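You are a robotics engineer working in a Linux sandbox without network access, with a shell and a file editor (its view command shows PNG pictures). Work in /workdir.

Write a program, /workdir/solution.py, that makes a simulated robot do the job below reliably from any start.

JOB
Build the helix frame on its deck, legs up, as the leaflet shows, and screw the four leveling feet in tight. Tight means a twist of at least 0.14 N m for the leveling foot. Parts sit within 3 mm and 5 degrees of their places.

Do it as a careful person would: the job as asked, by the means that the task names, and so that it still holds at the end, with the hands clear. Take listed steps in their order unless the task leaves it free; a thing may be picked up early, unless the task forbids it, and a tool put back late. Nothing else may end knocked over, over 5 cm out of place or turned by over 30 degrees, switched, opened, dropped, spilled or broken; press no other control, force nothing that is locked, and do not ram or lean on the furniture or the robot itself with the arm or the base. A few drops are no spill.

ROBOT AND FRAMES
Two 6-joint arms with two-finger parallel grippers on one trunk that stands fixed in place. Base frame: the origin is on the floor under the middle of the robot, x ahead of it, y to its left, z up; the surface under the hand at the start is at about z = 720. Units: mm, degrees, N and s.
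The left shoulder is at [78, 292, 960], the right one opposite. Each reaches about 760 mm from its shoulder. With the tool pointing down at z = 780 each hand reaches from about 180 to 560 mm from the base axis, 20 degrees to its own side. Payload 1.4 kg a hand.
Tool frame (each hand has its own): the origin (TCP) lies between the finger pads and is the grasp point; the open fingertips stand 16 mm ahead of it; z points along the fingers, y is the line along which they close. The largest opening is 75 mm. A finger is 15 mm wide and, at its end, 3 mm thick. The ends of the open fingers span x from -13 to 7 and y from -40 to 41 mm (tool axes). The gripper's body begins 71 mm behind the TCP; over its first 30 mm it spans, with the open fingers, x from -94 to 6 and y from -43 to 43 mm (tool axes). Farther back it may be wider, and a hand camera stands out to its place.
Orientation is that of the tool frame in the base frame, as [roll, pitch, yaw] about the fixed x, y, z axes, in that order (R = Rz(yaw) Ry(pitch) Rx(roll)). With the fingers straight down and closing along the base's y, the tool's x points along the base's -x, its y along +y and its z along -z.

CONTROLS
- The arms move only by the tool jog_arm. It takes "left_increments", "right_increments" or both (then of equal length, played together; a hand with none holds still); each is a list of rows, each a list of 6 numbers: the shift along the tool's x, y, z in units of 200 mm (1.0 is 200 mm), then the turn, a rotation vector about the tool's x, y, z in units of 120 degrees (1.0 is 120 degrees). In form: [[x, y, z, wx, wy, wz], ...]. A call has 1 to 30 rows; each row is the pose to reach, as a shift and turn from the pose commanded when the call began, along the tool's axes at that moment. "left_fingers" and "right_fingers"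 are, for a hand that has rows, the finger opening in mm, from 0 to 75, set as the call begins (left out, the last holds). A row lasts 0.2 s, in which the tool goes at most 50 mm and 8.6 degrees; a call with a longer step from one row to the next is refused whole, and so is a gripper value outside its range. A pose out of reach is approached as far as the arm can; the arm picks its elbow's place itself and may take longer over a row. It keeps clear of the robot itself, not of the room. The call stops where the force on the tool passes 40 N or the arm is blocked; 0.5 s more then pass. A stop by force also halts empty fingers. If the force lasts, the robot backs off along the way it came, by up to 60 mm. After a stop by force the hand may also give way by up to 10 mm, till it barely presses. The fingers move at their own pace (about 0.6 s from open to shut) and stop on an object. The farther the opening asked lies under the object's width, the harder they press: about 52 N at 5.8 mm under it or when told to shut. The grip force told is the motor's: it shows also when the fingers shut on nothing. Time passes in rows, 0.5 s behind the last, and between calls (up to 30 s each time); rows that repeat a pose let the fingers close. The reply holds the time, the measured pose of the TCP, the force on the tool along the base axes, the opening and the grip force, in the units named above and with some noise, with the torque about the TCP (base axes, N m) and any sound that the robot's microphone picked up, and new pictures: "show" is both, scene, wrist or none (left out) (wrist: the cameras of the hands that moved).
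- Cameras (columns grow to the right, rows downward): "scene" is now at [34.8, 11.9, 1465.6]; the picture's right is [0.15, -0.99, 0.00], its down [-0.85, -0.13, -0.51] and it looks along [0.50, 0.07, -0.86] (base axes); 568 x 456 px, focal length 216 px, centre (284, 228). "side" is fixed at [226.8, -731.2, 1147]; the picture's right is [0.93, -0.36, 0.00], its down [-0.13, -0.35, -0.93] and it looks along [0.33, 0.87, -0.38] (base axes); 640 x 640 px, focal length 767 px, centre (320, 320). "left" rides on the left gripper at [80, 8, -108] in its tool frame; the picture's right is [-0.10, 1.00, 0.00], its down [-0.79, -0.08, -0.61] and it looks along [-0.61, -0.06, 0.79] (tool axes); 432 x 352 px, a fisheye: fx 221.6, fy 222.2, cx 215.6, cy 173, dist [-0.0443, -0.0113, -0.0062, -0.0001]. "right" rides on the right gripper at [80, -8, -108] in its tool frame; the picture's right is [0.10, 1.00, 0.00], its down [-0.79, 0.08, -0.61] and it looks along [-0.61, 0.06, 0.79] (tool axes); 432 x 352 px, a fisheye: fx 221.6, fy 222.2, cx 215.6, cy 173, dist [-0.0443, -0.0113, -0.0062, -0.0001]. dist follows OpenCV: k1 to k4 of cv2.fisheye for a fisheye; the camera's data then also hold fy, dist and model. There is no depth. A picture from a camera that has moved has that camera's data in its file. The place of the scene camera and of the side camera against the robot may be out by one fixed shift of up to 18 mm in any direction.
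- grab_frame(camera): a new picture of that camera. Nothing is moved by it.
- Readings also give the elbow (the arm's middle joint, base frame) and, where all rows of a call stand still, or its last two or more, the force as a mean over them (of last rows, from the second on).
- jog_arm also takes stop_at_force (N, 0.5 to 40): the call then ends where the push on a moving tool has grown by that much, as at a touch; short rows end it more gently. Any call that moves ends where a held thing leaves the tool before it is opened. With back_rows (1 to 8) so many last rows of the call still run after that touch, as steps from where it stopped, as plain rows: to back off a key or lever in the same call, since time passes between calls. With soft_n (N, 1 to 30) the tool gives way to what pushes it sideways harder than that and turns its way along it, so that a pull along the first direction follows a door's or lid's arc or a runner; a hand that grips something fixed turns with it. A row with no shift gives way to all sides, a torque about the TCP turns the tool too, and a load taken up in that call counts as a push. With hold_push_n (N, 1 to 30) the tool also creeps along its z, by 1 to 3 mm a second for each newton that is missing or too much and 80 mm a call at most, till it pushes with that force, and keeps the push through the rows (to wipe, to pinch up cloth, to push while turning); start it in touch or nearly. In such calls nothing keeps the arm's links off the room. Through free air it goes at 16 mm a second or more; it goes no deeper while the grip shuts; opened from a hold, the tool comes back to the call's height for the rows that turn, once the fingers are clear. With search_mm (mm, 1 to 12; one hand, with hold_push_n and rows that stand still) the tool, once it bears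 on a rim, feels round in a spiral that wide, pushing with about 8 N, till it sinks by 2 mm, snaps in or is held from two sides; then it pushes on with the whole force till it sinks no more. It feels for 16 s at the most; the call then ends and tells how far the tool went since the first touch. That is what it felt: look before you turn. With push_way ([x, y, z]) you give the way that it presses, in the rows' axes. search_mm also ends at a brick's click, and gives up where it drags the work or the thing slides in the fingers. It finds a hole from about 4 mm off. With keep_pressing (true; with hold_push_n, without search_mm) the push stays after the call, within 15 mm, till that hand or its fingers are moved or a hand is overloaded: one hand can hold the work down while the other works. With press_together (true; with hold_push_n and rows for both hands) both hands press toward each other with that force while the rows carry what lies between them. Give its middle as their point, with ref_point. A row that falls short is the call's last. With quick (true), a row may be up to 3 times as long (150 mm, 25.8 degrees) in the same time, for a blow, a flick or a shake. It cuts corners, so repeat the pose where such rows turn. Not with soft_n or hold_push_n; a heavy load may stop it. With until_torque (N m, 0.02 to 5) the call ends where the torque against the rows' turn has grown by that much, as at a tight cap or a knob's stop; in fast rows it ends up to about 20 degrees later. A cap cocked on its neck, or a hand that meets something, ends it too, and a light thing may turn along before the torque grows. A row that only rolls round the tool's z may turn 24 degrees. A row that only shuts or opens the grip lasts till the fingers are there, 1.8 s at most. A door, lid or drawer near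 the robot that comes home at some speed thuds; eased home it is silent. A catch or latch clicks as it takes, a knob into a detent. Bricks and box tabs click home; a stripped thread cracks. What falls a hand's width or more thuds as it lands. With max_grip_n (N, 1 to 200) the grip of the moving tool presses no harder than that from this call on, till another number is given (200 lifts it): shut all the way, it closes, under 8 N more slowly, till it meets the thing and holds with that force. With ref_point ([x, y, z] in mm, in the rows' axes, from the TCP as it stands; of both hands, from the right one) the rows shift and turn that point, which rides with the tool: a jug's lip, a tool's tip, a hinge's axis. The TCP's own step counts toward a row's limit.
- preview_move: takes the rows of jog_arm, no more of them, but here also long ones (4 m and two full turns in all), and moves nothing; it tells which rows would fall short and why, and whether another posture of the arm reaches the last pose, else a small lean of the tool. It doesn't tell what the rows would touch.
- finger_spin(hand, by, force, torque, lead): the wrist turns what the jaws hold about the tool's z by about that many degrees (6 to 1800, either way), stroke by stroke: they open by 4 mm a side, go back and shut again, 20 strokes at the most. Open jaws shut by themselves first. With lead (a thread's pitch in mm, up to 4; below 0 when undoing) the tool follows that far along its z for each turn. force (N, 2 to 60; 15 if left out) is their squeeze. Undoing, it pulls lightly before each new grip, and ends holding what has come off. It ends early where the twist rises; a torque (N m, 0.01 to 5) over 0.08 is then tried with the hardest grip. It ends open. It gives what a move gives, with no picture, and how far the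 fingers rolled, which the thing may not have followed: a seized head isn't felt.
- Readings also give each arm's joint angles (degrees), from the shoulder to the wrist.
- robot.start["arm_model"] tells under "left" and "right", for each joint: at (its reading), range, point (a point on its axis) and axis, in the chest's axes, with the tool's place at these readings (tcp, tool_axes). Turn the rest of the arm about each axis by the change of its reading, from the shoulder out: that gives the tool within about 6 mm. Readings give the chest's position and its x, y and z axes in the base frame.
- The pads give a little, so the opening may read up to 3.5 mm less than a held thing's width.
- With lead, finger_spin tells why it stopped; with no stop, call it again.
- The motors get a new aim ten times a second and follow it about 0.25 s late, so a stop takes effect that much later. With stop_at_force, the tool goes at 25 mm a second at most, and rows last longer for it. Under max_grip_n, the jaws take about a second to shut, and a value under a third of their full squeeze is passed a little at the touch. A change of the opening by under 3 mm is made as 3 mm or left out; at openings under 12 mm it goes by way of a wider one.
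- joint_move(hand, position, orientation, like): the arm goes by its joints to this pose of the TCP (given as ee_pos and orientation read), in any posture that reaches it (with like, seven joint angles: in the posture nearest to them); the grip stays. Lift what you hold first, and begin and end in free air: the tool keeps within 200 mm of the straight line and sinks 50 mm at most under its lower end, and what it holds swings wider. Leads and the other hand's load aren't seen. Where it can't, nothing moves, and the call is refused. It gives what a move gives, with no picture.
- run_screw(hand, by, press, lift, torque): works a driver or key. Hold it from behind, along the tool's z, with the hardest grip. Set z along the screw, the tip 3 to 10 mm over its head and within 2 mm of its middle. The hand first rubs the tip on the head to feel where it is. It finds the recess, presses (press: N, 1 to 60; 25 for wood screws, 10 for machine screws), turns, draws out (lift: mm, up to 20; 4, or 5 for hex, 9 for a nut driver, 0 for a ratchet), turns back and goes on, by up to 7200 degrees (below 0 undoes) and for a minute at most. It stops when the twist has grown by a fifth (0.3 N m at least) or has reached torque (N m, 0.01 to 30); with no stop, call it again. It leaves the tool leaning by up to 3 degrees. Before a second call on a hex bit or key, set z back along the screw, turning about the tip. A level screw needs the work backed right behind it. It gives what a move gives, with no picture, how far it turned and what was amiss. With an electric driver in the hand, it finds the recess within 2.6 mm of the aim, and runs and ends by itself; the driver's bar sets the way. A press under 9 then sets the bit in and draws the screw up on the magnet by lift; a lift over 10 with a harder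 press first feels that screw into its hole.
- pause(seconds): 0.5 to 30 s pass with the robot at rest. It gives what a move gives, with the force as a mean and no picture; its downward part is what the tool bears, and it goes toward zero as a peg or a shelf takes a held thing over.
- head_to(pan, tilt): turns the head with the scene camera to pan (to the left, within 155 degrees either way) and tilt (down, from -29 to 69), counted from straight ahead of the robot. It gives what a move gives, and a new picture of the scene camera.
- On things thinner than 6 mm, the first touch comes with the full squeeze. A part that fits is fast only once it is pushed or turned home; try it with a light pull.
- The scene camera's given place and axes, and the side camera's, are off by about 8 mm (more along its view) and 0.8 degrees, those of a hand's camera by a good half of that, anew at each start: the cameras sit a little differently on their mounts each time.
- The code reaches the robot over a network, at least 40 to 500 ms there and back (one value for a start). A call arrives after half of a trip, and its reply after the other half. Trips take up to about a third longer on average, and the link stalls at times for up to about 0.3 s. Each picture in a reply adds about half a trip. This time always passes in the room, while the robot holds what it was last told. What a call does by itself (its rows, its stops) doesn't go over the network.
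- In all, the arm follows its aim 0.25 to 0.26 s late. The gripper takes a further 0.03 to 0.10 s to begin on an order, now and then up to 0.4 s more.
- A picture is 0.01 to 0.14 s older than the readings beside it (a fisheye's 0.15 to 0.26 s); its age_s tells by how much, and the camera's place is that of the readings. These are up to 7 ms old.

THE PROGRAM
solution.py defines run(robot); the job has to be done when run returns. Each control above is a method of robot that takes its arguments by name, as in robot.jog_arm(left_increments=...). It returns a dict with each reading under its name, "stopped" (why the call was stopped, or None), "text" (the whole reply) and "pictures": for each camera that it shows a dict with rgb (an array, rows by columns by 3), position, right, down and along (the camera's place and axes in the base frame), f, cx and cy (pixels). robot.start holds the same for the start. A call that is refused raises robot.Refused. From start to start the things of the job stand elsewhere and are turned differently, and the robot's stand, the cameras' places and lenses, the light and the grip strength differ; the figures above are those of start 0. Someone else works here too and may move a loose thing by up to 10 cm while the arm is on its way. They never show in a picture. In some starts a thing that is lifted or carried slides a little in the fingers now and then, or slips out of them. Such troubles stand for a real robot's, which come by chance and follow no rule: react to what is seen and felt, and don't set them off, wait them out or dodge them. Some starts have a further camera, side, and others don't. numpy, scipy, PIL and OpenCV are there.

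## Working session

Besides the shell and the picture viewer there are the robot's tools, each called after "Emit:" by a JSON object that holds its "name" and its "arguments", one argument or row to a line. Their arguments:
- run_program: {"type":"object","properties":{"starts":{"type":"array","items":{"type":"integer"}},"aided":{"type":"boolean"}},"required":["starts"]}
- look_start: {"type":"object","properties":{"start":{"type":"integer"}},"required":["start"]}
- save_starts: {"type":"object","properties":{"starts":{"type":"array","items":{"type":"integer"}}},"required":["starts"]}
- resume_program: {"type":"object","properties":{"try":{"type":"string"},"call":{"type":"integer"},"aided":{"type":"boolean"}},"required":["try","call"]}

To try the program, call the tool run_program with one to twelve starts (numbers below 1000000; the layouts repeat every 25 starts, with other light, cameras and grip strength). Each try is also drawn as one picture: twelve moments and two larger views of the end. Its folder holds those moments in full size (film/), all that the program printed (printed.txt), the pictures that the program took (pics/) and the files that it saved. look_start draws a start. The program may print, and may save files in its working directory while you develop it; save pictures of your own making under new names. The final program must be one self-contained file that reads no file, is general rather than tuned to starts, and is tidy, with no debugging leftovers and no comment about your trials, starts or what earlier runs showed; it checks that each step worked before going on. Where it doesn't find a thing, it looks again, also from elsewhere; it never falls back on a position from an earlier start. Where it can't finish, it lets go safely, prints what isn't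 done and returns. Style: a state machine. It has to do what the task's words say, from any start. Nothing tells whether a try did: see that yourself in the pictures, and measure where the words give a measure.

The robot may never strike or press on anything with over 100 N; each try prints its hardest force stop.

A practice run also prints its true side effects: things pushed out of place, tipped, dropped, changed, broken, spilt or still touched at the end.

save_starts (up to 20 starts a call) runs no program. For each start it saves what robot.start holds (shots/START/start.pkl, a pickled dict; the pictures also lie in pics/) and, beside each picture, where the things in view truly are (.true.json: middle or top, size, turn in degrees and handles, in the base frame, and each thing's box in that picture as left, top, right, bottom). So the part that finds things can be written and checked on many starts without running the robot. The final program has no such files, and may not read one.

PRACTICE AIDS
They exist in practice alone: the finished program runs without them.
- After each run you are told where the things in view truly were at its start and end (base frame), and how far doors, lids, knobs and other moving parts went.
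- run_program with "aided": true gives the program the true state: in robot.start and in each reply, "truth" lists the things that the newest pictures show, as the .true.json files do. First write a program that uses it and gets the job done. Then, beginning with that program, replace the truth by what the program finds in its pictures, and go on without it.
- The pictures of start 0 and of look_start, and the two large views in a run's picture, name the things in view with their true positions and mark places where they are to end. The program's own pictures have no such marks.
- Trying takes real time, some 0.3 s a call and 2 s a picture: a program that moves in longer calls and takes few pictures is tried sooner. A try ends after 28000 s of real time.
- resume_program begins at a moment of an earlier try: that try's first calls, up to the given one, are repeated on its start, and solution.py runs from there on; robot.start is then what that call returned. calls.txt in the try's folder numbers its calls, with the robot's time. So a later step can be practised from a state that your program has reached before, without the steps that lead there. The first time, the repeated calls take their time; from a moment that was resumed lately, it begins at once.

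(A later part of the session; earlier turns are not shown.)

```bash
cd /workdir/dev && cat src/70_screw.py && sed -n 1,330p src/90_job.py
```

```text
# ---------------------------------------------------------------- turning a foot

TURNS = 1440.0  # degrees that a foot takes to run down its thread


class Turner:
    """Turns the foot in a leg about its own axis with one hand; yaws falls clockwise over one stroke."""

    def __init__(self, arm, foot, leg, tilt, yaws):
        self.arm, self.foot, self.leg, self.tilt, self.yaws = arm, foot, leg, tilt, yaws
        self.yaw, self.idling = yaws[0], [0.05]

    @property
    def top(self):
        return self.arm.world.pose(self.leg)[:3, 3]

    @property
    def grips(self):
        return abs(self.arm.opening - 2 * HEAD_RADIUS + 1.5) < 3.5 and not self.arm.reply["stopped"]

    @property
    def strain(self):
        """The twist, in N m, beyond what the wrist and the thread take while the foot runs freely."""
        return self.arm.torque(self.top) - np.median(self.idling)

    def tool(self, rise=0.0, yaw=None):
        height = HEAD / 2 + THREAD * max(0.0, 1 - self.foot.turned / TURNS) + 0.085 * self.tilt + rise
        return shift(*self.top + height * EZ) @ head_grasp(self.yaw if yaw is None else yaw, self.tilt, 3.5)

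    def sweep(self, yaw, rise):
        yaws, self.yaw = np.linspace(self.yaw, yaw, 3 + int(abs(yaw - self.yaw) / 16)), yaw
        return self.arm.led([self.tool(rise, step) for step in yaws])[1:]

    def go_back(self, yaw):
        """Swings the open fingers to a yaw, and takes a picture there."""
        aims = self.sweep(yaw, 3)
        self.arm.play(aims + self.arm.shaken([self.tool()] * 9, [*np.linspace(1.5, 0.6, 8), 0]), show=True, quick=True)

    def turn(self, by):
        self.foot.turned += by
        aims = self.sweep(self.yaw - by, -2)
        self.arm.play(aims if by > 5 else aims[-1:], quick=True)

    def release(self):
        self.arm.play(self.arm.shaken([shift(z=1.5) @ self.arm.tool] * 3, [1, 1, 0]), fingers=50)
# ---------------------------------------------------------------- the job

PARKS = {"left": down((270, 310, 980)), "right": down((270, -390, 980))}
IN_BERTH = {"long joist": (3, 0.6, 0.3, 0.5, 0.1, 0.3), "cross joist": (3, 0.6, 0.3, 0.5, 0.1, 0.3),
            "leg": (1.5, 1.5, 0.3, 1, 1, 1.5)}
IN_SEAT = {"long joist": (0.3, 0.3, 0.2, 0.3, 0.1, 0.1), "cross joist": (0.3, 0.3, 0.2, 0.3, 0.1, 0.1),
           "leg": (0.8, 0.8, 0.3, 0.6, 0.6, 1)}
ASTRAY = (3, 3, 6, 2, 2, 2)
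BEARINGS = {"long joist": [(-60, 0, -47), (60, 0, -47)], "cross joist": [(-105, 0, -40), (105, 0, -40)],
            "leg": [(0, 0, -LEG_HEIGHT)], "foot": [(0, 0, -HEAD / 2 - STUD)]}
PROBES = np.array([(x, y, 0) for x in np.arange(-5, 5.1, 0.5) for y in np.arange(-5, 5.1, 0.5)])


def ledges(name, seat):
    """The heights over its seat at which a part may catch on its way down, with the offset that gets it past each."""
    outward = np.sign(KINDS[name].seats[seat][:3, 3]) * (1, 1, 0)
    if name == "long joist":
        return [(32, 3.5 * outward)] * bool(outward.any()) + [(7, 0 * outward)]
    if name == "cross joist":
        return [(40, 0.7 * outward), (32, 0.7 * outward), (20, 0 * outward)]
    if name == "leg":
        return [(40, -2.5 * outward), (32, 1.0 * outward)]
    return [(7, 0 * outward)]


class Setback(Exception):
    """Something went wrong; the job goes on with the given state."""

    def __init__(self, trouble, state):
        super().__init__(trouble)
        self.state = state


class Job:
    """A state machine: each state is a method that returns the next one, or raises a Setback."""

    def __init__(self, robot):
        self.robot, self.world = robot, World(robot.start)
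        self.planner = Planner(self.world)
        self.arms = {hand: Arm(robot, self.world, hand) for hand in HANDS}
        self.route, self.turner, self.like = None, None, np.eye(4)
        self.feet_seen, self.no_feet = False, []
        self.setbacks = self.pulls = 0
        self.world.items = [
            Item("deck", DECK, "deck", np.eye(4)), Item("rack", JOIST_RACK, "joist rack", np.eye(4)),
            Item("rack", LEG_RACK, "leg rack", np.eye(4)), *(Item("leg", LEG, "leg rack", berth) for berth in LEG_BERTHS),
            *(Item(name, KINDS[name].shape, "joist rack", berth) for name, berth in JOIST_BERTHS)]

    def run(self):
        state = self.begin
        while state:
            try:
                state = state()
            except (Setback, self.robot.Refused) as trouble:
                print(trouble)
                self.setbacks += 1
                state = getattr(trouble, "state", self.recover)
                if self.setbacks > 12:
                    state = {13: self.give_up, 14: self.finish}.get(self.setbacks, self.report)

    # ------------------------------------------------------------ helpers

    def parts(self, name):
        return [item for item in self.world.items if item.kind == name]

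    def leg_in(self, seat):
        return next(leg for leg in self.parts("leg") if leg.seat == seat)

    def travel(self, hand, goal, opening=None, show=False):
        arm = self.arms[hand]
        stops = [stop + arm.droop for stop in self.planner.way(hand, goal, opening or arm.opening)]
        stopped = arm.play([*np.repeat(stops, 2, axis=0), stops[-1]], fingers=opening, show=show)["stopped"]
        self.check_grip(hand)
        if stopped:
            raise Setback(f"the {hand} arm met something on its way", self.recover)
        if not arm.sure:
            arm.jump(stops[-1])

    def park(self, hand):
        if norm(gap(self.arms[hand].tool, PARKS[hand])[:3]) > 50:
            self.travel(hand, PARKS[hand])

    def check_grip(self, hand):
        part = self.world.held(hand)
        if part and abs(self.arms[hand].opening - part.width) > 3.5:
            self.leave(part)
            part.lost = True
            raise Setback(f"the {part.kind} has slipped out of the fingers", self.recover)

    def leave(self, part):
        """Notes that a part now lies loose where it is thought to be."""
        place = self.world.pose(part)
        self.world.attach(part, min(BASES, key=lambda base: norm(gap(self.world.frame(base), place)[:3])))
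        part.seat, part.views = None, []

    def clasp(self, hand, part, grasp):
        """Shuts the fingers on a part, and tells whether they hold it."""
        arm, kind = self.arms[hand], KINDS[part.kind]
        arm.grip(0, max_grip_n=45 if part.kind == "foot" else 200)
        if not (-3.5 < arm.opening - kind.widths[grasp] < 2.5 if kind.widths[grasp] else arm.opening > 5):
            return False
        self.world.attach(part, hand)
        off = inv(kind.grasps[grasp]) @ inv(part.pose)
        part.pose = inv(kind.grasps[grasp] @ twist(np.r_[off[:3, 3], rotvec(off[:3, :3])] * (1, 0, 1, 0, 1, 0)))
        part.seat, part.width = None, arm.opening
        return True

    def seat_pose(self, part, seat):
        """Where a part is to be, in the deck's frame."""
        pose = KINDS[part.kind].seats[seat] @ self.like
        if part.kind == "foot":
            pose[:2, 3] = self.leg_in(seat).pose[:2, 3]
        return pose

    def misfit(self, part, seat):
        """How far the points on which a part bears are from their places, along the deck's axes."""
        pose = inv(self.world.frame("deck")) @ self.world.pose(part)
        return carry(pose, BEARINGS[part.kind]) - carry(self.seat_pose(part, seat), BEARINGS[part.kind])

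    # ------------------------------------------------------------ looking

    def view(self, camera):
        pictures = (self.arms[camera].reply.pop("pictures", None) if camera in HANDS else None) or {}
        return self.world.view({"pictures": pictures} if camera in pictures else self.robot.grab_frame(camera=camera), camera)

    def look(self, hand, free=None, wide=False):
        views = [self.view(hand)]
        fit = self.world.measure(views, free, wide)
        return self.world.accept(fit if fit.sound or wide else self.world.measure(views, free, True))

    def look_from(self, hand, point, far, yaw, free=None):
        self.travel(hand, self.planner.vantage(hand, point, far, yaw), None if self.world.held(hand) else 75, True)
        return self.look(hand, free, True)

    def refit(self, cameras, part, tight, loose):
        """Looks at a part, and takes it to be off by more than tight only where that fits clearly better."""
        views = [self.view(camera) for camera in cameras]
        fit, rival = self.world.measure(views, {part: tight}), self.world.measure(views, {part: loose}, True)
        better = rival.sound and (not fit.sound or rival.amount[part] > 1.04 * fit.amount[part] + 4)
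        return self.world.accept(rival if better else fit)

    def move_foot(self, foot, pose):
        """Gives a foot a new place and axis; how it is turned about the axis is kept."""
        foot.pose = inv(self.world.frame(foot.parent)) @ rigid(aligned(self.world.pose(foot), pose[:3, 2])[:3, :3], pose[:3, 3])

    def refit_foot(self, foot, views, *doubts):
        """Fits a foot with each of these doubts of place and axis; a later one has to fit clearly better."""
        pose, best = self.world.pose(foot), (0.0, None)
        for spread, swing in doubts:
            found, score = fit_foot(views, pose[:3, 3], pose[:3, 2], spread, np.radians(swing), near(pose, spread, abs(swing).max()))
            if score > best[0] + 0.12:
                best = score, found
        if best[0] > 0.7:
            self.move_foot(foot, best[1])
        return best[0] > 0.7

    def sight(self, hand, part):
        """Looks at a part that stands or lies free, and tells whether it is still there."""
        if part.kind == "foot":
            fit = self.look(hand)
        elif part.seat is None:
            fit = self.refit([hand], part, IN_BERTH[part.kind], ASTRAY)
        else:
            fit = self.refit([hand], part, IN_SEAT[part.kind], ASTRAY)
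        if not fit.sound:
            raise Setback("things are not where they were", self.survey)
        if part.kind != "foot":
            return fit.share[part] > 0.45
        if part.seat is not None:
            return self.refit_foot(part, fit.views, (np.diag([0.7, 0.7, 0.3]), np.eye(3)), (np.diag([2, 2, 4]), 4 * np.eye(3)))
        relief, centre = self.planner.relief([part]), self.world.pose(part)[:3, 3]
        pose, score = max((fit_lying_foot(fit.views, relief, centre, spread) for spread in (3, 7)), key=lambda found: found[1])
        if score < 0.8:
            return False
        joint_pose, joint_score = fit_lying_foot(part.views[-2:] + fit.views, relief, pose[:3, 3], 2)
        agreed = joint_score > score - 0.2
        part.views = part.views * bool(agreed) + fit.views
        self.move_foot(part, joint_pose if agreed else pose)
        return True

    def check_hold(self, part, thorough):
        """Measures how a part lies in the fingers, and where the deck is."""
        hand = part.parent
        if part.kind == "foot":
            fit = self.look(hand, {self.leg_in(self.route.stop): IN_SEAT["leg"]})
            across = self.arms[hand].tool[:3, 1]
            aside = unit(np.cross(across, self.world.pose(part)[:3, 3] - fit.views[0].pose[:3, 3]))
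            plane = np.eye(3) - 0.9 * np.outer(across, across)
            doubts = [(0.3 * np.eye(3) + 0.8 * np.outer(aside, aside), 2 * plane), (3.5 * plane, 12 * plane)]
            self.refit_foot(part, fit.views, *doubts[:1 + thorough])
        else:
            across = abs(part.pose[1, :3])
            slid = np.r_[(0.4 if part.kind == "leg" else 1, 0.4, 0.8) * (1 - across), 0.5 * across]
            fit = (self.refit([hand, "scene"], part, 0.25 + slid, 0.25 + 8 * slid) if thorough
                   else self.look(hand, {part: 0.25 + slid}))
        if not fit.sound:
            raise Setback("the deck is not where it was", self.survey)

    # ------------------------------------------------------------ finding things

    def begin(self):
        for hand, arm in self.arms.items():
            arm.jump(self.world.readings(hand, PARKS[hand]))
        return self.survey

    def survey(self):
        """Finds the deck and both racks, first from the head and then from each hand."""
        world, planner = self.world, self.planner
        for hand in HANDS:
            self.park(hand)
        view = self.view("scene")
        for base in BASES:
            items = [item for item in world.items if item.parent == base and not item.lost and item.kind != "foot"]
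            pose, score = locate(view, base, items)
            if score < 0.3:
                raise Setback(f"the {base} is not in sight", self.turn_head)
            if base == "deck" and abs(wrap(yaw_of(pose) - yaw_of(world.frame(base)))) > 90:
                pose = pose @ turn(z=180)
            world.place(base, pose, (14, 14, 2))
        world.accept(world.measure([view]))
        if planner.edge is None:
            planner.edge = table_edge(view, world.frame("deck"))
            planner.fences = fences(world.frame("deck"), world.frame("joist rack"))
        for hand, base, offset in (("left", "deck", (-40, 110, 20)), ("left", "joist rack", (-40, -60, 40)),
                                   ("right", "deck", (-40, -130, 20))):
            self.park(other(hand))
            if not self.look_from(hand, world.frame(base)[:3, 3] + offset, 300, 0).sound:
                raise Setback(f"the {hand} hand doesn't see the {base} where the head does", self.turn_head)
        return self.find_feet

    def turn_head(self):
        pan, tilt = self.robot.start["head pan, tilt"]
        side = (-1) ** self.setbacks
        self.world.read(self.robot.head_to(pan=pan + 12 * side, tilt=min(tilt + 5 * side, 68)))
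        return self.survey

    def find_feet(self):
        """Looks over the leg rack, and where one got lost, for the feet that lie loose."""
        world = self.world
        losses = [world.pose(foot)[:3, 3] * (1, 1, 0) + TABLE * EZ for foot in self.parts("foot") if foot.lost]
        loose = [foot for foot in self.parts("foot") if foot.seat is None and foot.parent not in HANDS]
        looks = [("right", carry(world.frame("leg rack"), (x, y, 15)), yaw)
                 for x, y, yaw in ((-80, 50, 25), (70, 70, 20), (60, 20, -25), (-70, 30, -25))]
        looks += [(HANDS[int(spot[1] < 100)], spot + offset, yaw) for spot in losses
                  for offset, yaw in (((-50, 50, 20), 20), ((40, 0, 20), 0), ((-50, -50, 20), -20))]
        views = []
        for hand, point, yaw in looks:
            self.park(other(hand))
            views += self.look_from(hand, point, 270, yaw).views
        spots = np.dstack([GRID, np.full(GRID.shape[:2], TABLE)])
        region = (abs(carry(inv(world.frame("leg rack")), spots)[..., :2] - (0, 30)) < (240, 200)).all(-1)
        for spot in losses:
            region |= np.linalg.norm(spots - spot, axis=-1) < 240
        relief = self.planner.relief(loose)
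        found = [fit_lying_foot(views, relief, spot, 5) for spot in dark_spots(views, region, 14 + 10 * len(losses))]
        world.items = [item for item in world.items if item not in loose]
        for pose, score in sorted(found, key=lambda entry: -entry[1]):
            taken = [world.pose(foot) for foot in self.parts("foot")] + self.no_feet * bool(score < 1.0)
            if score > 0.75 and len(self.parts("foot")) < 4 and all(norm(gap(pose, rival)[:3]) > 22 for rival in taken):
                world.items.append(Item("foot", FOOT, "leg rack", inv(world.frame("leg rack")) @ pose))
                world.items[-1].views = views[:4]
        world.items += [foot for foot in loose if foot.lost][:4 - len(self.parts("foot"))]
        self.feet_seen = all(leg.done for leg in self.parts("leg"))
        return self.choose if self.route else self.draw_deck

    # ------------------------------------------------------------ building

    def draw_deck(self):
        """Pulls the deck by one of its brackets to where the arms reach all of it."""
        world, planner = self.world, self.planner
        way, relief = planner.pull(), planner.relief()
        if norm(way) < 25 + 10 * self.pulls or self.pulls > 2:
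            return self.choose
        grasps = np.array([down((i * x, j * y, 38), yaw + flip, tilt) for i in (1, -1) for j in (1, -1)
                           for x, y, yaw in ((101, 89, 90), (119, 71, 0)) for flip in (0, 180) for tilt in range(-20, 41, 10)])
        tools, beyond = world.frame("deck") @ grasps, way + np.clip(way / 2, -5, 5)
        scores = {hand: np.minimum(planner.ease(hand, tools, 28, relief, 50), world.room(hand, shift(*beyond) @ tools))
                  - 0.02 * tools[:, 0, 3] + 8 * -tools[:, 2, 2] for hand in HANDS}
        hand = max(HANDS, key=lambda side: scores[side].max())
        arm, grasp = self.arms[hand], grasps[scores[hand].argmax()]
        self.park(other(hand))
        self.travel(hand, shift(z=50) @ world.frame("deck") @ grasp, 28, True)
        if not self.look(hand, wide=True).sound:
            raise Setback("the deck is not where it was", self.survey)
        self.pulls += 1
        arm.settle(world.frame("deck") @ grasp)
        arm.grip(0, max_grip_n=200)
        if abs(arm.opening - JOIST_WIDTH) < 3:
            start, hold = arm.tool, inv(arm.tool) @ world.frame("deck")
            lever = (start[:3, 3] - world.frame("deck")[:3, 3])[1]
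            aside = shift(y=beyond[1]) @ start
            line = arm.line(aside, 4) + arm.line(nudge(start, np.r_[beyond, 0, 0, -0.022 * lever]), 5, aside)
            arm.play(arm.shaken(line, 1.0))
            arm.relax()
            world.place("deck", arm.tool @ hold, (5, 5, 1.5))
        arm.grip(28)
        arm.slide(shift(z=70) @ arm.tool, show=True)
        if not self.look(hand, wide=True).sound:
            raise Setback("the deck is not where it was pulled to", self.survey)
        return self.draw_deck

    def choose(self):
        """Picks the next part, in the leaflet's order, and plans its route."""
        if any(self.world.held(hand) for hand in HANDS):
            return self.carry_on
        for name, kind in KINDS.items():
            seats = [seat for seat in range(len(kind.seats)) if not any(p.done and p.seat == seat for p in self.parts(name))]
            if seats:
                break
        else:
            return self.finish
        if name == "foot" and not self.feet_seen:
            return self.find_feet
        parts = [part for part in self.parts(name) if not part.done and not part.lost]
        for part in parts:
            if part.seat is not None or part.parent == "deck" and part.target in seats:
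                parts, seats = [part], [part.target]
            if part.turned:
                self.route = Route(0, part, part.seat)
                return self.screw
        route = self.planner.next_route(parts, seats) if parts else None
        if route is None:
            raise Setback(f"no {name} can be taken", self.survey)
        self.route, route.part.target = route, route.seat
        return self.take

    def take(self):
        world, route = self.world, self.route
        hand, part, kind = route.hand, route.part, KINDS[route.part.kind]
        arm, planned = self.arms[hand], world.pose(part) @ kind.grasps[route.grasp]
```

```bash
cd /workdir/dev && sed -n 331,640p src/90_job.py; cat spy.py; cat mock.py
```

```text
        def goal():
            return world.pose(part) @ kind.grasps[route.grasp]

        self.park(other(hand))
        self.travel(hand, shift(z=kind.lift) @ planned, kind.openings[route.grasp], True)
        if not self.sight(hand, part):
            return self.look_again
        if max(map(norm, gap(planned, goal()).reshape(2, 3))) > 9:
            raise Setback(f"the {part.kind} lies otherwise than thought", self.choose)
        arm.settle(goal(), show=True)
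        self.look(hand, {} if part.kind == "foot" else {part: np.array(IN_BERTH[part.kind]) / 2})
        miss, part.origin = norm(gap(arm.tool, goal())[:3]), world.pose(part)
        if miss > 1.8 and arm.reach(goal(), 2.5, 2) > 4.5 or not self.clasp(hand, part, route.grasp):
            arm.grip(kind.openings[route.grasp])
            arm.slide(shift(z=kind.lift) @ arm.tool)
            self.shun(part, route.grasp)
            raise Setback(f"the fingers missed the {part.kind}", self.choose)
        arm.slide(shift(z=kind.lift) @ arm.tool, 6)
        self.check_grip(hand)
        return self.carry_on

    @staticmethod
    def shun(part, grasp):
        grasps = KINDS[part.kind].grasps
        unlike = np.linalg.norm((grasps - grasps[grasp]) * (2, 2, 2, 0.04), axis=(1, 2))
        part.shunned = part.shunned + 6 * np.exp(-unlike ** 2 / 2)

    def look_again(self):
        """Looks from elsewhere for a part that wasn't seen where it should be."""
        part, hand = self.route.part, self.route.hand
        place = self.world.pose(part)
        for yaw in (30, -30):
            self.travel(hand, self.planner.vantage(hand, place[:3, 3], 230, yaw), 75, True)
            if self.sight(hand, part):
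                self.shun(part, self.route.grasp)
                raise Setback(f"the {part.kind} is hard to see", self.choose)
        self.no_feet += [place] * (part.kind == "foot")
        self.leave(part)
        part.lost = True
        raise Setback(f"the {part.kind} is not where it was", self.survey)

    def carry_on(self):
        route = self.route
        if route.rest is not None:
            return self.set_down
        kind, part = KINDS[route.part.kind], route.part
        if route.stop >= len(kind.seats):
            like = self.planner.puts(part.parent, part, route.stop, self.planner.relief(), inv(part.pose)[None])[1][0]
            route.rest = shift(z=-1.5) @ self.world.frame("deck") @ kind.stands[route.stop - len(kind.seats)] @ kind.turns[like]
            return self.set_down
        return self.hand_over if route.passed and route.part.parent == route.hand else self.bring

    def set_down(self):
        """Lays the held part down in the pose that the route names."""
        part, lift = self.route.part, KINDS[self.route.part.kind].lift
        arm, goal = self.arms[part.parent], self.route.rest @ inv(part.pose)
        self.travel(arm.hand, shift(z=lift) @ goal, show=True)
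        self.look(arm.hand)
        arm.settle(goal, 4)
        arm.grip(part.width + 14)
        self.leave(part)
        arm.slide(shift(z=lift) @ arm.tool)
        self.feet_seen &= part.kind != "foot"
        raise Setback(f"the {part.kind} is laid down to be taken anew", self.choose)

    def put_back(self):
        self.route.rest = self.route.part.origin
        return self.set_down

    def hand_over(self):
        world, route, part = self.world, self.route, self.route.part
        kind, giver = KINDS[part.kind], part.parent
        taker = other(giver)
        arm, given = self.arms[taker], inv(part.pose)
        gets = self.planner.puts(taker, part, route.stop, self.planner.relief())[0] - kind.costs
        _, _, grasp = self.planner.pair(kind, given[None], [part.width], np.zeros(1), gets)
        place = None if grasp is None else self.planner.meeting(part, giver, given, kind.grasps[grasp])
        if place is None:
            raise Setback(f"the {part.kind} can't be handed over", self.put_back)
        self.park(taker)
        self.travel(giver, place @ given)
        self.arms[giver].settle(place @ given)
        self.check_grip(giver)

        def goal(back):
            return world.pose(part) @ kind.grasps[grasp] @ shift(z=-back)

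        opening = kind.openings[grasp] + 10
        self.travel(taker, goal(STAND_OFF), opening, True)
        for back, slack, cameras in ((32, 7, [taker, "scene"]), (0, 2, [taker])):
            doubt = np.array([1, 1, 1, 0.3, 0.3, 0.3]) * slack
            fit = world.accept(world.measure([self.view(camera) for camera in cameras], {part: doubt}, slack > 3))
            if fit.share[part] < 0.45:
                arm.slide(goal(STAND_OFF))
                raise Setback(f"the other hand doesn't see the {part.kind}", self.hand_over)
            arm.settle(goal(back), show=back > 0)
        if not self.clasp(taker, part, grasp):
            arm.grip(opening)
            arm.slide(goal(STAND_OFF))
            raise Setback(f"the other hand missed the {part.kind}", self.hand_over)
        self.arms[giver].grip(self.arms[giver].opening + 18)
        self.arms[giver].slide(self.arms[giver].tool @ shift(z=-STAND_OFF))
        self.park(giver)
        return self.bring

    def bring(self):
        """Carries the part to just over its seat, and measures how it lies in the fingers."""
        world, route, part = self.world, self.route, self.route.part
        hand, kind = part.parent, KINDS[part.kind]
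        score, like = self.planner.puts(hand, part, route.stop, self.planner.relief(), inv(part.pose)[None])
        if score[0] < NEVER / 2:
            raise Setback(f"the {part.kind} can't be seated as it lies in the fingers",
                          self.put_back if part.kind == "foot" else self.hand_over)
        self.like, before = kind.turns[like[0]], part.pose
        self.park(other(hand))
        self.travel(hand, shift(z=kind.lift) @ world.frame("deck") @ self.seat_pose(part, route.stop) @ inv(part.pose), show=True)
        self.check_hold(part, True)
        if max(map(norm, gap(before, part.pose).reshape(2, 3))) > 6:
            raise Setback(f"the {part.kind} has slid in the fingers", self.bring)
        return self.seat

    def seat(self):
        """Lowers the part, feeling its way past each ledge on which it may catch."""
        part = self.route.part
        arm, steps = self.arms[part.parent], ledges(part.kind, self.route.stop)
        arm.reach(self.over_seat(steps[0][1], steps[0][0] + 10), 2.5, 2, show=True)
        self.check_hold(part, False)
        home = all(self.pass_ledge(level, offset) for level, offset in steps)
        if home:
            self.shake(arm.line(self.over_seat(np.zeros(3), -6), 2.5))
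        self.world.loosen("deck", (1.5, 1.5, 0.4))
        self.look(arm.hand)
        if home and self.height() < max(3.5, 0.4 * steps[-1][0]):
            return self.let_go
        arm.slide(shift(z=KINDS[part.kind].lift - self.height()) @ arm.tool, 4)
        self.check_grip(arm.hand)
        raise Setback(f"the {part.kind} didn't go home", self.bring)

    def over_seat(self, offset, height, yaw=0.0):
        """The tool's pose at which the held part is this far beside and above its seat."""
        part = self.route.part
        place = shift(*offset + height * EZ) @ self.seat_pose(part, self.route.stop) @ turn(z=yaw)
        return self.world.frame("deck") @ place @ inv(part.pose)

    def height(self):
        return self.misfit(self.route.part, self.route.stop)[:, 2].max()

    def shake(self, poses):
        arm = self.arms[self.route.part.parent]
        poses = poses + poses[-1:] * (len(poses) % 2)
        arm.play(arm.shaken(poses + poses[-1:], [1.6] * len(poses) + [0]))
        self.check_grip(arm.hand)

    def pass_ledge(self, level, offset):
        """Goes down past a ledge: straight, then rubbing in a spiral or hopping to where the opening is likeliest."""
        part, seat = self.route.part, self.route.stop
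        arm = self.arms[part.parent]
        if self.height() > level + 12:
            arm.reach(self.over_seat(offset, level + 9), 2.5, 2, show=True)
            self.look(arm.hand)
        if self.height() > level - 4:
            self.shake([self.over_seat(offset, h) for h in np.arange(min(self.height(), level + 5), level - 8.1, -1.1)])
        chances = np.exp(-(PROBES ** 2).sum(1) / 6)
        aim = bias = np.zeros(3)
        for attempt in range(8):
            top = self.height()
            if top < level - 3.5:
                return True
            if attempt % 3 == 0 and part.kind != "foot":
                turns = zip(np.linspace(2, 5, 23), np.arange(23) * 0.8 + attempt)
                self.shake([self.over_seat(offset + radius * np.array([math.cos(a), math.sin(a), 0]), top - 3.5, 0.6 * math.sin(2.3 * a))
                            for radius, a in turns] + [self.over_seat(offset, h) for h in np.linspace(top - 4, level - 8, 5)])
                continue
            landed = self.misfit(part, seat).mean(0) * (1, 1, 0) - offset
            chances = chances * (1 - 0.7 * np.exp(-((PROBES - landed) ** 2).sum(1) / 2.5))
            bias, aim = np.clip(bias + 0.3 * (aim - landed), -3, 3), PROBES[chances.argmax()]
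            arm.settle(self.over_seat(offset + aim + bias, top + 5), show=attempt % 3 == 1)
            if attempt % 3 == 1:
                self.world.loosen("deck", (1.5, 1.5, 0.4))
                self.check_hold(part, False)
            self.shake([self.over_seat(offset + aim + bias, h) for h in np.arange(top + 4, level - 7.1, -1.1)])
        return self.height() < level - 3.5

    def let_go(self):
        """Opens the fingers, draws back and checks that the part stands in its seat."""
        world, route, part = self.world, self.route, self.route.part
        arm, kind = self.arms[part.parent], KINDS[part.kind]
        arm.relax()
        arm.grip(part.width + 16)
        part.parent, part.pose, part.seat = "deck", self.seat_pose(part, route.stop), route.stop
        part.shunned, route.hand = 0.0, arm.hand
        arm.slide(shift(z=kind.lift) @ arm.tool, show=True)
        world.loosen("deck", (1, 1, 0.3))
        if not self.sight(arm.hand, part):
            return self.look_again
        if abs(self.misfit(part, route.stop)).max() > 4:
            raise Setback(f"the {part.kind} isn't home", self.choose)
        if part.kind != "leg":
            part.pose = self.seat_pose(part, route.stop)
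        if route.stop != route.seat:
            return self.choose
        return self.screw if part.kind == "foot" else self.tick

    def tick(self):
        self.route.part.done, self.setbacks = True, 0
        print(f"{self.route.part.kind} {self.route.seat + 1} is in place")
        return self.choose

    # ------------------------------------------------------------ screwing

    def screw(self):
        """Brings a hand over a foot that stands in its leg."""
        foot = self.route.part
        hand, tilt, yaws = self.planner.stroke(foot)
        if hand is None:
            raise Setback("no hand can turn the foot", self.survey)
        self.turner = Turner(self.arms[hand], foot, self.leg_in(foot.seat), tilt, yaws)
        self.park(other(hand))
        self.travel(hand, self.turner.tool(40), 50, True)
        if not self.look(hand, {self.turner.leg: IN_SEAT["leg"]}).sound:
            raise Setback("the deck is not where it was", self.survey)
        self.arms[hand].settle(self.turner.tool(6))
        return self.spin

    def regrip(self, yaw, force):
        turner, arm = self.turner, self.turner.arm
        turner.go_back(yaw)
        self.world.loosen("deck", (1, 1, 0.3))
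        self.look(arm.hand, {turner.leg: np.array(IN_SEAT["leg"]) / 2})
        if norm(gap(arm.tool, turner.tool())[:3]) > 2:
            arm.reach(turner.tool(), 2, 2)
        arm.grip(0, max_grip_n=force)
        self.wind(0)

    def wind(self, by):
        turner = self.turner
        if by:
            turner.turn(by)
        if not turner.grips:
            turner.release()
            turner.arm.slide(shift(z=45) @ turner.arm.tool)
            self.world.loosen("deck", (4, 4, 1))
            raise Setback("the fingers are off the foot", self.screw)

    def spin(self):
        """One stroke with a light grip, which slips when the foot is snug; near the thread's end in small steps."""
        turner, foot, snug = self.turner, self.turner.foot, False
        if foot.turned > 2.5 * TURNS:
            raise Setback("the foot doesn't get tight", self.give_up)
        self.regrip(turner.yaws[0], 15)
        while turner.yaw > turner.yaws[-1] + 6 and not snug:
            by = min(np.clip(TURNS - 100 - foot.turned, 12, 120), turner.yaw - turner.yaws[-1])
            self.wind(by)
            snug = turner.strain > 0.11 + 0.003 * turner.tilt
            turner.idling += [turner.strain + np.median(turner.idling)] * (not snug)
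        turner.release()
        return self.tighten if snug else self.spin

    def tighten(self):
        """Turns on with a hard grip, in steps that the wrist's give takes up, till the twist is ample."""
        turner, foot, felt = self.turner, self.turner.foot, 0.0
        self.regrip(turner.yaws[len(turner.yaws) // 4], 55)
        last = max(turner.yaw - 40, turner.yaws[-1])
        while turner.yaw > last and felt < 0.45:
            self.wind(2.5)
            felt = felt + turner.strain - 0.15 if turner.strain > 0.15 else 0.0
        turner.release()
        if felt < 0.45:
            return self.spin
        turner.arm.slide(shift(z=45) @ turner.arm.tool, show=True)
        foot.pose = shift(z=-THREAD) @ self.seat_pose(foot, foot.seat)
        self.world.loosen("deck", (3, 3, 1))
        seen = self.sight(turner.arm.hand, foot)
        if foot.turned < TURNS - 150 and not (seen and self.misfit(foot, foot.seat)[0, 2] < 2.5 - THREAD):
            raise Setback("the foot is stiff, but not down", self.screw)
        return self.tick

    # ------------------------------------------------------------ mishaps and the end

    def recover(self):
        """Lifts the hands clear and looks everything over again."""
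        for hand, arm in self.arms.items():
            if arm.tool[2, 3] < 930:
                arm.slide(shift(z=50) @ arm.tool, fingers=None if self.world.held(hand) else max(arm.opening, 30))
        return self.survey

    def give_up(self):
        return self.put_back if any(self.world.held(hand) for hand in HANDS) else self.finish

    def finish(self):
        for hand in HANDS:
            self.park(hand)
        return self.report

    def report(self):
        missing = {name: len(kind.seats) - sum(part.done for part in self.parts(name)) for name, kind in KINDS.items()}
        undone = ", ".join(f"{count} x {name}" for name, count in missing.items() if count)
        print(f"not done: {undone}" if undone else "the frame is built and its feet are tight")


def run(robot):
    Job(robot).run()
# dev only: logging wrappers
import sys as _sys, traceback as _tb
_J=[None]
def _n(): return getattr(_J[0].robot,'n',0)
def _f(a): return '['+' '.join(f'{v:.1f}' for v in np.ravel(a))+']'
_NAMES={'long joist':'long joist','cross joist':'cross joist','leg':'frame leg','foot':'leveling foot'}
_MID={'long joist':-23.5,'cross joist':-20,'leg':-50,'foot':-6}
_TR={}
def _truth(part):
    """error of the estimate against the truth, relative to the deck"""
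    tr=_TR.get('last');dk=_TR.get('deck')
    if not tr or not dk or part.kind not in _NAMES: return ''
    W=_J[0].world;D=planar(*dk['centre'][:2],720,dk['yaw']);E=W.frame('deck')
    if abs(wrap(yaw_of(D)-yaw_of(E)))>90: D=D@turn(z=180)
    P=D@inv(E)@W.pose(part);c=carry(P,(0,0,_MID[part.kind]))
    ts=[t for t in tr if t['name']==_NAMES[part.kind]]
    if not ts: return 'T none'
    t=min(ts,key=lambda t:norm(c-t['centre']))
    return f"T est-true {_f(c-t['centre'])} z{t['centre'][2]:.0f} tilt {t['tilt']}/{np.degrees(np.arccos(np.clip(P[2,2],-1,1))):.0f}"
class Recorder2(Recorder):
    def __getattr__(self,name):
        c=Recorder.__getattr__(self,name)
        def call(**k):
            r=c(**k)
            if r.get('truth') and r.get('pictures'):
                _TR['last']=r['truth']
                for t in r['truth']:
                    if t['name']=='frame deck': _TR['deck']=t
            for p in (r.get('pictures') or {}).values(): p['call']=self.n
            if 'clock' in r: _TR['clock']=r['clock']
            extra=[l for l in r.get('text','').split('\n') if l and not l.startswith(('left','right','clock','chest','head'))]
            if name!='grab_frame' and (extra or r.get('stopped')): log(self.n,'  !',name,r.get('stopped'),str(extra)[:300])
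            return r
        return call
def _wrap_state(name):
    o=getattr(Job,name)
    def f(self):
        r=self.route;log(_n(),f"== {name} t={_TR.get('clock',0):.0f}",'' if r is None or name in('choose','survey') else f'{r.part.kind} {r.hand} seat {r.seat} stop {r.stop} passed {r.passed} score {r.score:.1f} grasp {_f(KINDS[r.part.kind].grasps[r.grasp][:3,2:].T)}' if name=='take' else '')
        return o(self)
    f.__name__=name;setattr(Job,name,f)
for _s in STATES_LOGGED if 'STATES_LOGGED' in globals() else 'survey turn_head find_feet draw_deck choose take hand_over bring seat let_go screw tighten look_again put_back recover give_up finish search set_down inspect'.split():
    if hasattr(Job,_s): _wrap_state(_s)
_oo=World.measure;_oa=World.accept
_OBS=None if globals().get('OFFLINE') else open('obs.stream','wb')
_ov=World.view
def _view(self,reply,camera):
    v=_ov(self,reply,camera);v.call=reply['pictures'][camera].get('call',0);return v
World.view=_view
def _measure(self,views,free=None,wide=False):
    if _OBS:
        _pk.dump(dict(n=_n(),mean=self.mean,cov=self.cov.astype(np.float32),angles=self.angles,openings=self.openings,wide=wide,items=[(i.kind,i.parent,i.pose,i.seat,i.lost) for i in self.items],
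            views=[(v.camera,v.call) for v in views],free={self.items.index(i):s for i,s in (free or {}).items()},scene=self.scene_camera),_OBS);_OBS.flush()
    f=_oo(self,views,free,wide);f.free=free;f.wide=wide;f.prev=_TR.get('prev');_TR['prev']=(_n(),[round(f.amount[i]) for i in free or {}]);return f
def _accept(self,f):
    views,free=f.views,f.free
    h=views[0].camera;b=inv(self.frame('deck'))@self.frame(h+' camera');old={i:i.pose for i in free or {}}
    _oa(self,f)
    log(_n(),'look',h[0],'+'*(len(views)-1),'W'*f.wide,'ok' if f.sound else 'UNSOUND','%.2f/%d'%f.support(view=0),'inn',_f(gap(b,inv(self.frame('deck'))@self.frame(h+' camera'))),
        *[f'| {i.kind} {f.share[i]:.2f}/{f.amount[i]:.0f} d{_f(gap(np.eye(4),inv(old[i])@i.pose))} {_truth(i)}' for i in free or {}],*([f'vs {_TR["prev"][1]}' if not f.wide else f'vs {f.prev[1]}'] if free and _TR['prev'][0]==_n() and (f.prev or [0])[0]==_n() or free and not f.wide and _TR['prev'][1]!=[round(f.amount[i]) for i in free] else []))
    return f
World.measure=_measure;World.accept=_accept
_om=Job.move_foot
def _move_foot(self,foot,pose):
    b=self.world.pose(foot);_om(self,foot,pose);log(_n(),'  foot moved',_f(gap(b,self.world.pose(foot))),_truth(foot))
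Job.move_foot=_move_foot
_of=fit_foot
def fit_foot(*a):
    p,s=_of(*a);log('    fit_foot',len(a[0]),'%.2f'%s,'' if p is None else _f(p[:3,2:].T));return p,s
_omi=Job.misfit;_LM=[None]
def _misfit(self,part,seat):
    m=_omi(self,part,seat)
    if _LM[0]!=(_n(),_f(m)):
        _LM[0]=(_n(),_f(m));log(_n(),'  misfit',_f(m),'F',_f(self.arms[part.parent].reply[part.parent+'_contact_force']) if part.parent in HANDS else '')
    return m
Job.misfit=_misfit
_oc=Job.clasp
def _clasp(self,hand,part,grasp):
    e=gap(self.world.pose(part)@KINDS[part.kind].grasps[grasp],self.arms[hand].tool);ok=_oc(self,hand,part,grasp);log(_n(),'  clasp',ok,self.arms[hand].opening,'err',_f(e));return ok
Job.clasp=_clasp
_ot=Arm.torque;_LT=[None]
def _torque(self,point):
    t=_ot(self,point)
    if _LT[0]!=_n(): _LT[0]=_n();log(_n(),'  torque %.2f'%t,int(_J[0].route.part.turned),'lag6 %.1f'%(self.aim-self.angles)[5],'F',_f(self.reply[self.hand+'_contact_force']),self.opening)
    return t
Arm.torque=_torque
_ost=Planner.stroke
def _stroke(self,foot):
    r=_ost(self,foot);log('  stroke',r[0],r[1],r[2][:1],r[2][-1:]);return r
Planner.stroke=_stroke
_op=Planner.pull
def _pull(self):
    r=_op(self);log('  pull',self.edge,_f(self.world.frame('deck')[:2,3]),'%.1f'%yaw_of(self.world.frame('deck')),_f(r));return r
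Planner.pull=_pull
_print=print
def print(*a):
    log(_n(),'PRINT',*a);s=' '.join(map(str,a))
    if s.startswith(('not done','the frame')): _print(s[:90],_TR.get('said',0))
    elif not s.endswith('in place'): _TR['said']=_TR.get('said',0)+1
_ol=locate
def locate(view,base,items):
    r=_ol(view,base,items);log('  locate',base,'%.2f'%r[1]);return r
_oi=Job.__init__
def _init(self,robot): _J[0]=self;_oi(self,robot)
Job.__init__=_init
def run(robot):
    try: Job(Recorder2(robot) if not globals().get('OFFLINE') else robot).run()
    except Exception as e:
        if globals().get('OFFLINE'): raise
        log(_tb.format_exc());_print('CRASH',repr(e)[:150])
"""kinematic mock: perfect arms and perfect sight; checks row limits and collisions.  python3 mock.py LAYOUTS"""
from devlib import *
import devlib,time,types,traceback,t15
G=devlib.__dict__
class Mock:
    class Refused(Exception): pass
    def __init__(s,n):
        s.start=pickle.load(open(f'/workdir/shots/{n}/start.pkl','rb'));s.layout=n
        s.ch={h:Chain(s.start['arm_model'][h],np.array(s.start['chest position'])) for h in HANDS}
        s.q={h:np.array(s.start[h+'_joint angles'])[JOINTS] for h in HANDS};s.op={h:75. for h in HANDS}
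        s.P={h:s.ch[h].pose(s.q[h]) for h in HANDS};s.t=0;s.n=0;s.turned=0;s.tq=0;s.state='';s.hits={};s.pics=0
    def reply(s,show=None):
        r={'stopped':None,'text':'','clock':s.t,'pictures':{}};s.n+=1;s.t+=.8
        for h in HANDS:
            P=s.P[h];r.update({h+'_ee_pos':P[:3,3],h+'_orientation':to_euler(P[:3,:3]),h+'_joint angles':np.insert(s.q[h],2,0),h+'_opening':s.op[h],h+'_torque':[0,0,s.tq],h+'_contact_force':np.zeros(3),h+'_grasp_force':0})
        return r
    def check(s,h,qs):
        W=s.job.world
        if not s.job.planner.fences: return
        part=s.job.route.part if s.job.route else None
        R=s.job.planner.relief([part])
        for q in qs:
            T=W.tool(h,q);pts=carry(T,hand_points(s.op[h]));a=R.above(pts,-2).min()
            if a<-1 and s.state!='draw_deck' and (s.caller=='travel' or s.state not in('seat','let_go') and a<-4): s.hits[s.state+' hand']=min(s.hits.get(s.state+' hand',0),round(a))
            held=W.held(h)
            if held and s.caller=='travel':
                a=R.above(carry(T@held.pose,held.shape.skin),-2).min()
                if a<3: s.hits[s.state+' part']=min(s.hits.get(s.state+' part',9),round(a))
            o=other(h);d=cKDTree(carry(W.tool(o,s.q[o]),hand_points(s.op[o]))).query(pts)[0].min()
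            if d<15 and s.caller=='travel': s.hits[s.state+' arms']=min(s.hits.get(s.state+' arms',99),round(d))
    def joint_move(s,hand,position,orientation,like):
        s.q[hand]=np.array(like)[JOINTS];s.P[hand]=s.ch[hand].pose(s.q[hand]);s.t+=1;return s.reply()
    def grab_frame(s,camera): s.pics+=1;return s.reply()
    def head_to(s,**k): return s.reply()
    def pause(s,seconds): s.t+=seconds;return s.reply()
    def jog_arm(s,quick=False,show=None,**k):
        f=sys._getframe(2);s.caller=f.f_code.co_name;s.pics+=bool(show)
        for h in HANDS:
            rows=k.get(h+'_increments')
            if rows is None: continue
            assert 1<=len(rows)<=30
            P0=s.P[h];last=P0;qs=[]
            if h+'_fingers' in k:
                o=k[h+'_fingers'];assert 0<=o<=75,o
                if o==0:
                    part=s.job.route.part if s.job.route else None
                    if s.state=='draw_deck': o=9
                    else:
                        kind=KINDS[part.kind];T=inv(s.job.world.pose(part))@s.job.world.tool(h)
                        o=(kind.widths[np.linalg.norm(kind.grasps-T,axis=(1,2)).argmin()] or 28)-1
                s.op[h]=o
            for r in rows:
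                P=P0@rigid(rot(np.array(r[3:])*120),np.array(r[:3])*200);g=gap(last,P);m=3 if quick else 1
                assert norm(g[:3])<=50*m and norm(g[3:])<=8.6*m,g
                if s.state=='screw' and s.op[h]<35: s.turned-=g[5]
                last=P;q,sp=s.ch[h].solve(P);qs.append(q);s.t+=.2
                if sp<0 or (q<s.ch[h].limits[:,0]).any() or (q>s.ch[h].limits[:,1]).any(): s.hits[s.state+' limit']=s.hits.get(s.state+' limit',0)+1
            s.check(h,qs[::2]);s.q[h]=qs[-1];s.P[h]=last
            s.tq=.6 if s.state=='screw' and s.turned>1440 and s.op[h]<35 else 0
        return s.reply()
def patch():
    def view(self,reply,camera): return types.SimpleNamespace(camera=camera,pose=self.frame(camera+' camera'))
    def measure(self,views,free=None,wide=False):
        return types.SimpleNamespace(sound=True,views=views,share=collections.defaultdict(lambda:1.),amount=collections.defaultdict(lambda:300.))
    World.view=view;World.measure=measure;World.accept=lambda s,f:f
    def locate(view,base,items,*a):
        W=M[0].job.world
        if M[0].n>20: return W.frame(base),1.
        return dict(zip(BASES,t15.truth_frames(M[0].layout)))[base],1.
    G['locate']=locate;G['table_edge']=lambda v,d:t15.EDGE[M[0].layout]
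    def feet():
        W=M[0].job.world;F=M[0].job.parts('foot')
        if F: M[0].feet=[W.pose(f) for f in F if f.seat is None and f.parent not in HANDS] or M[0].feet
        else: M[0].feet=getattr(M[0],'feet',None) or t15.true_feet(M[0].layout)
        return M[0].feet
    G['dark_spots']=lambda v,r,c:[p[:3,3] for p in feet()]
    def lying(v,r,c,sp):
        P=min(feet(),key=lambda p:norm(p[:3,3]-c)).copy();t=np.degrees(np.arccos(P[2,2].clip(-1,1)))
        if 100<t<115:
            P=aligned(P,unit(unit(P[:3,2]*(1,1,0))-.07*EZ));P[:3,3]=resting(r)(P[None,:3,3],P[None,:3,2])[0][0]
        return P,1.
    G['fit_lying_foot']=lying
    G['fit_foot']=lambda v,c,a,*r:(aligned(shift(*c),a),1.)
    for name in 'survey find_feet draw_deck choose take hand_over bring seat let_go screw finish set_down inspect search'.split():
        if hasattr(Job,name):
            def wrapit(o,name):
                def f(self):
                    M[0].state=name;M[0].turned=0
                    if name=='take': r=self.route;M[0].txt+=f" {r.part.kind[0] if r.part.kind!='leg' else 'g'}{r.hand[0].upper()}{'t' if r.rest is not None else 'p' if r.passed else 'r' if r.stop!=r.seat else ''}{r.score:.0f}"
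                    return o(self)
                return f
            setattr(Job,name,wrapit(getattr(Job,name),name))
M=[None]
if __name__=='__main__':
    patch()
    for n in map(int,sys.argv[1:]):
        m=M[0]=Mock(n);m.txt='';said=[];G['print']=lambda *a:said.append(' '.join(map(str,a)))
        t=time.process_time();m.job=Job(m)
        try: m.job.run()
        except Exception: said.append(traceback.format_exc()[-900:])
        sys.stdout.write(f"{n} t={m.t:.0f} calls={m.n} pics={m.pics} cpu={time.process_time()-t:.0f}{m.txt} {m.hits} {[x for x in said if not x.endswith(('in place','anew')) and not x.startswith(BASES) and 'is built' not in x][:4]}\n");sys.stdout.flush()
```

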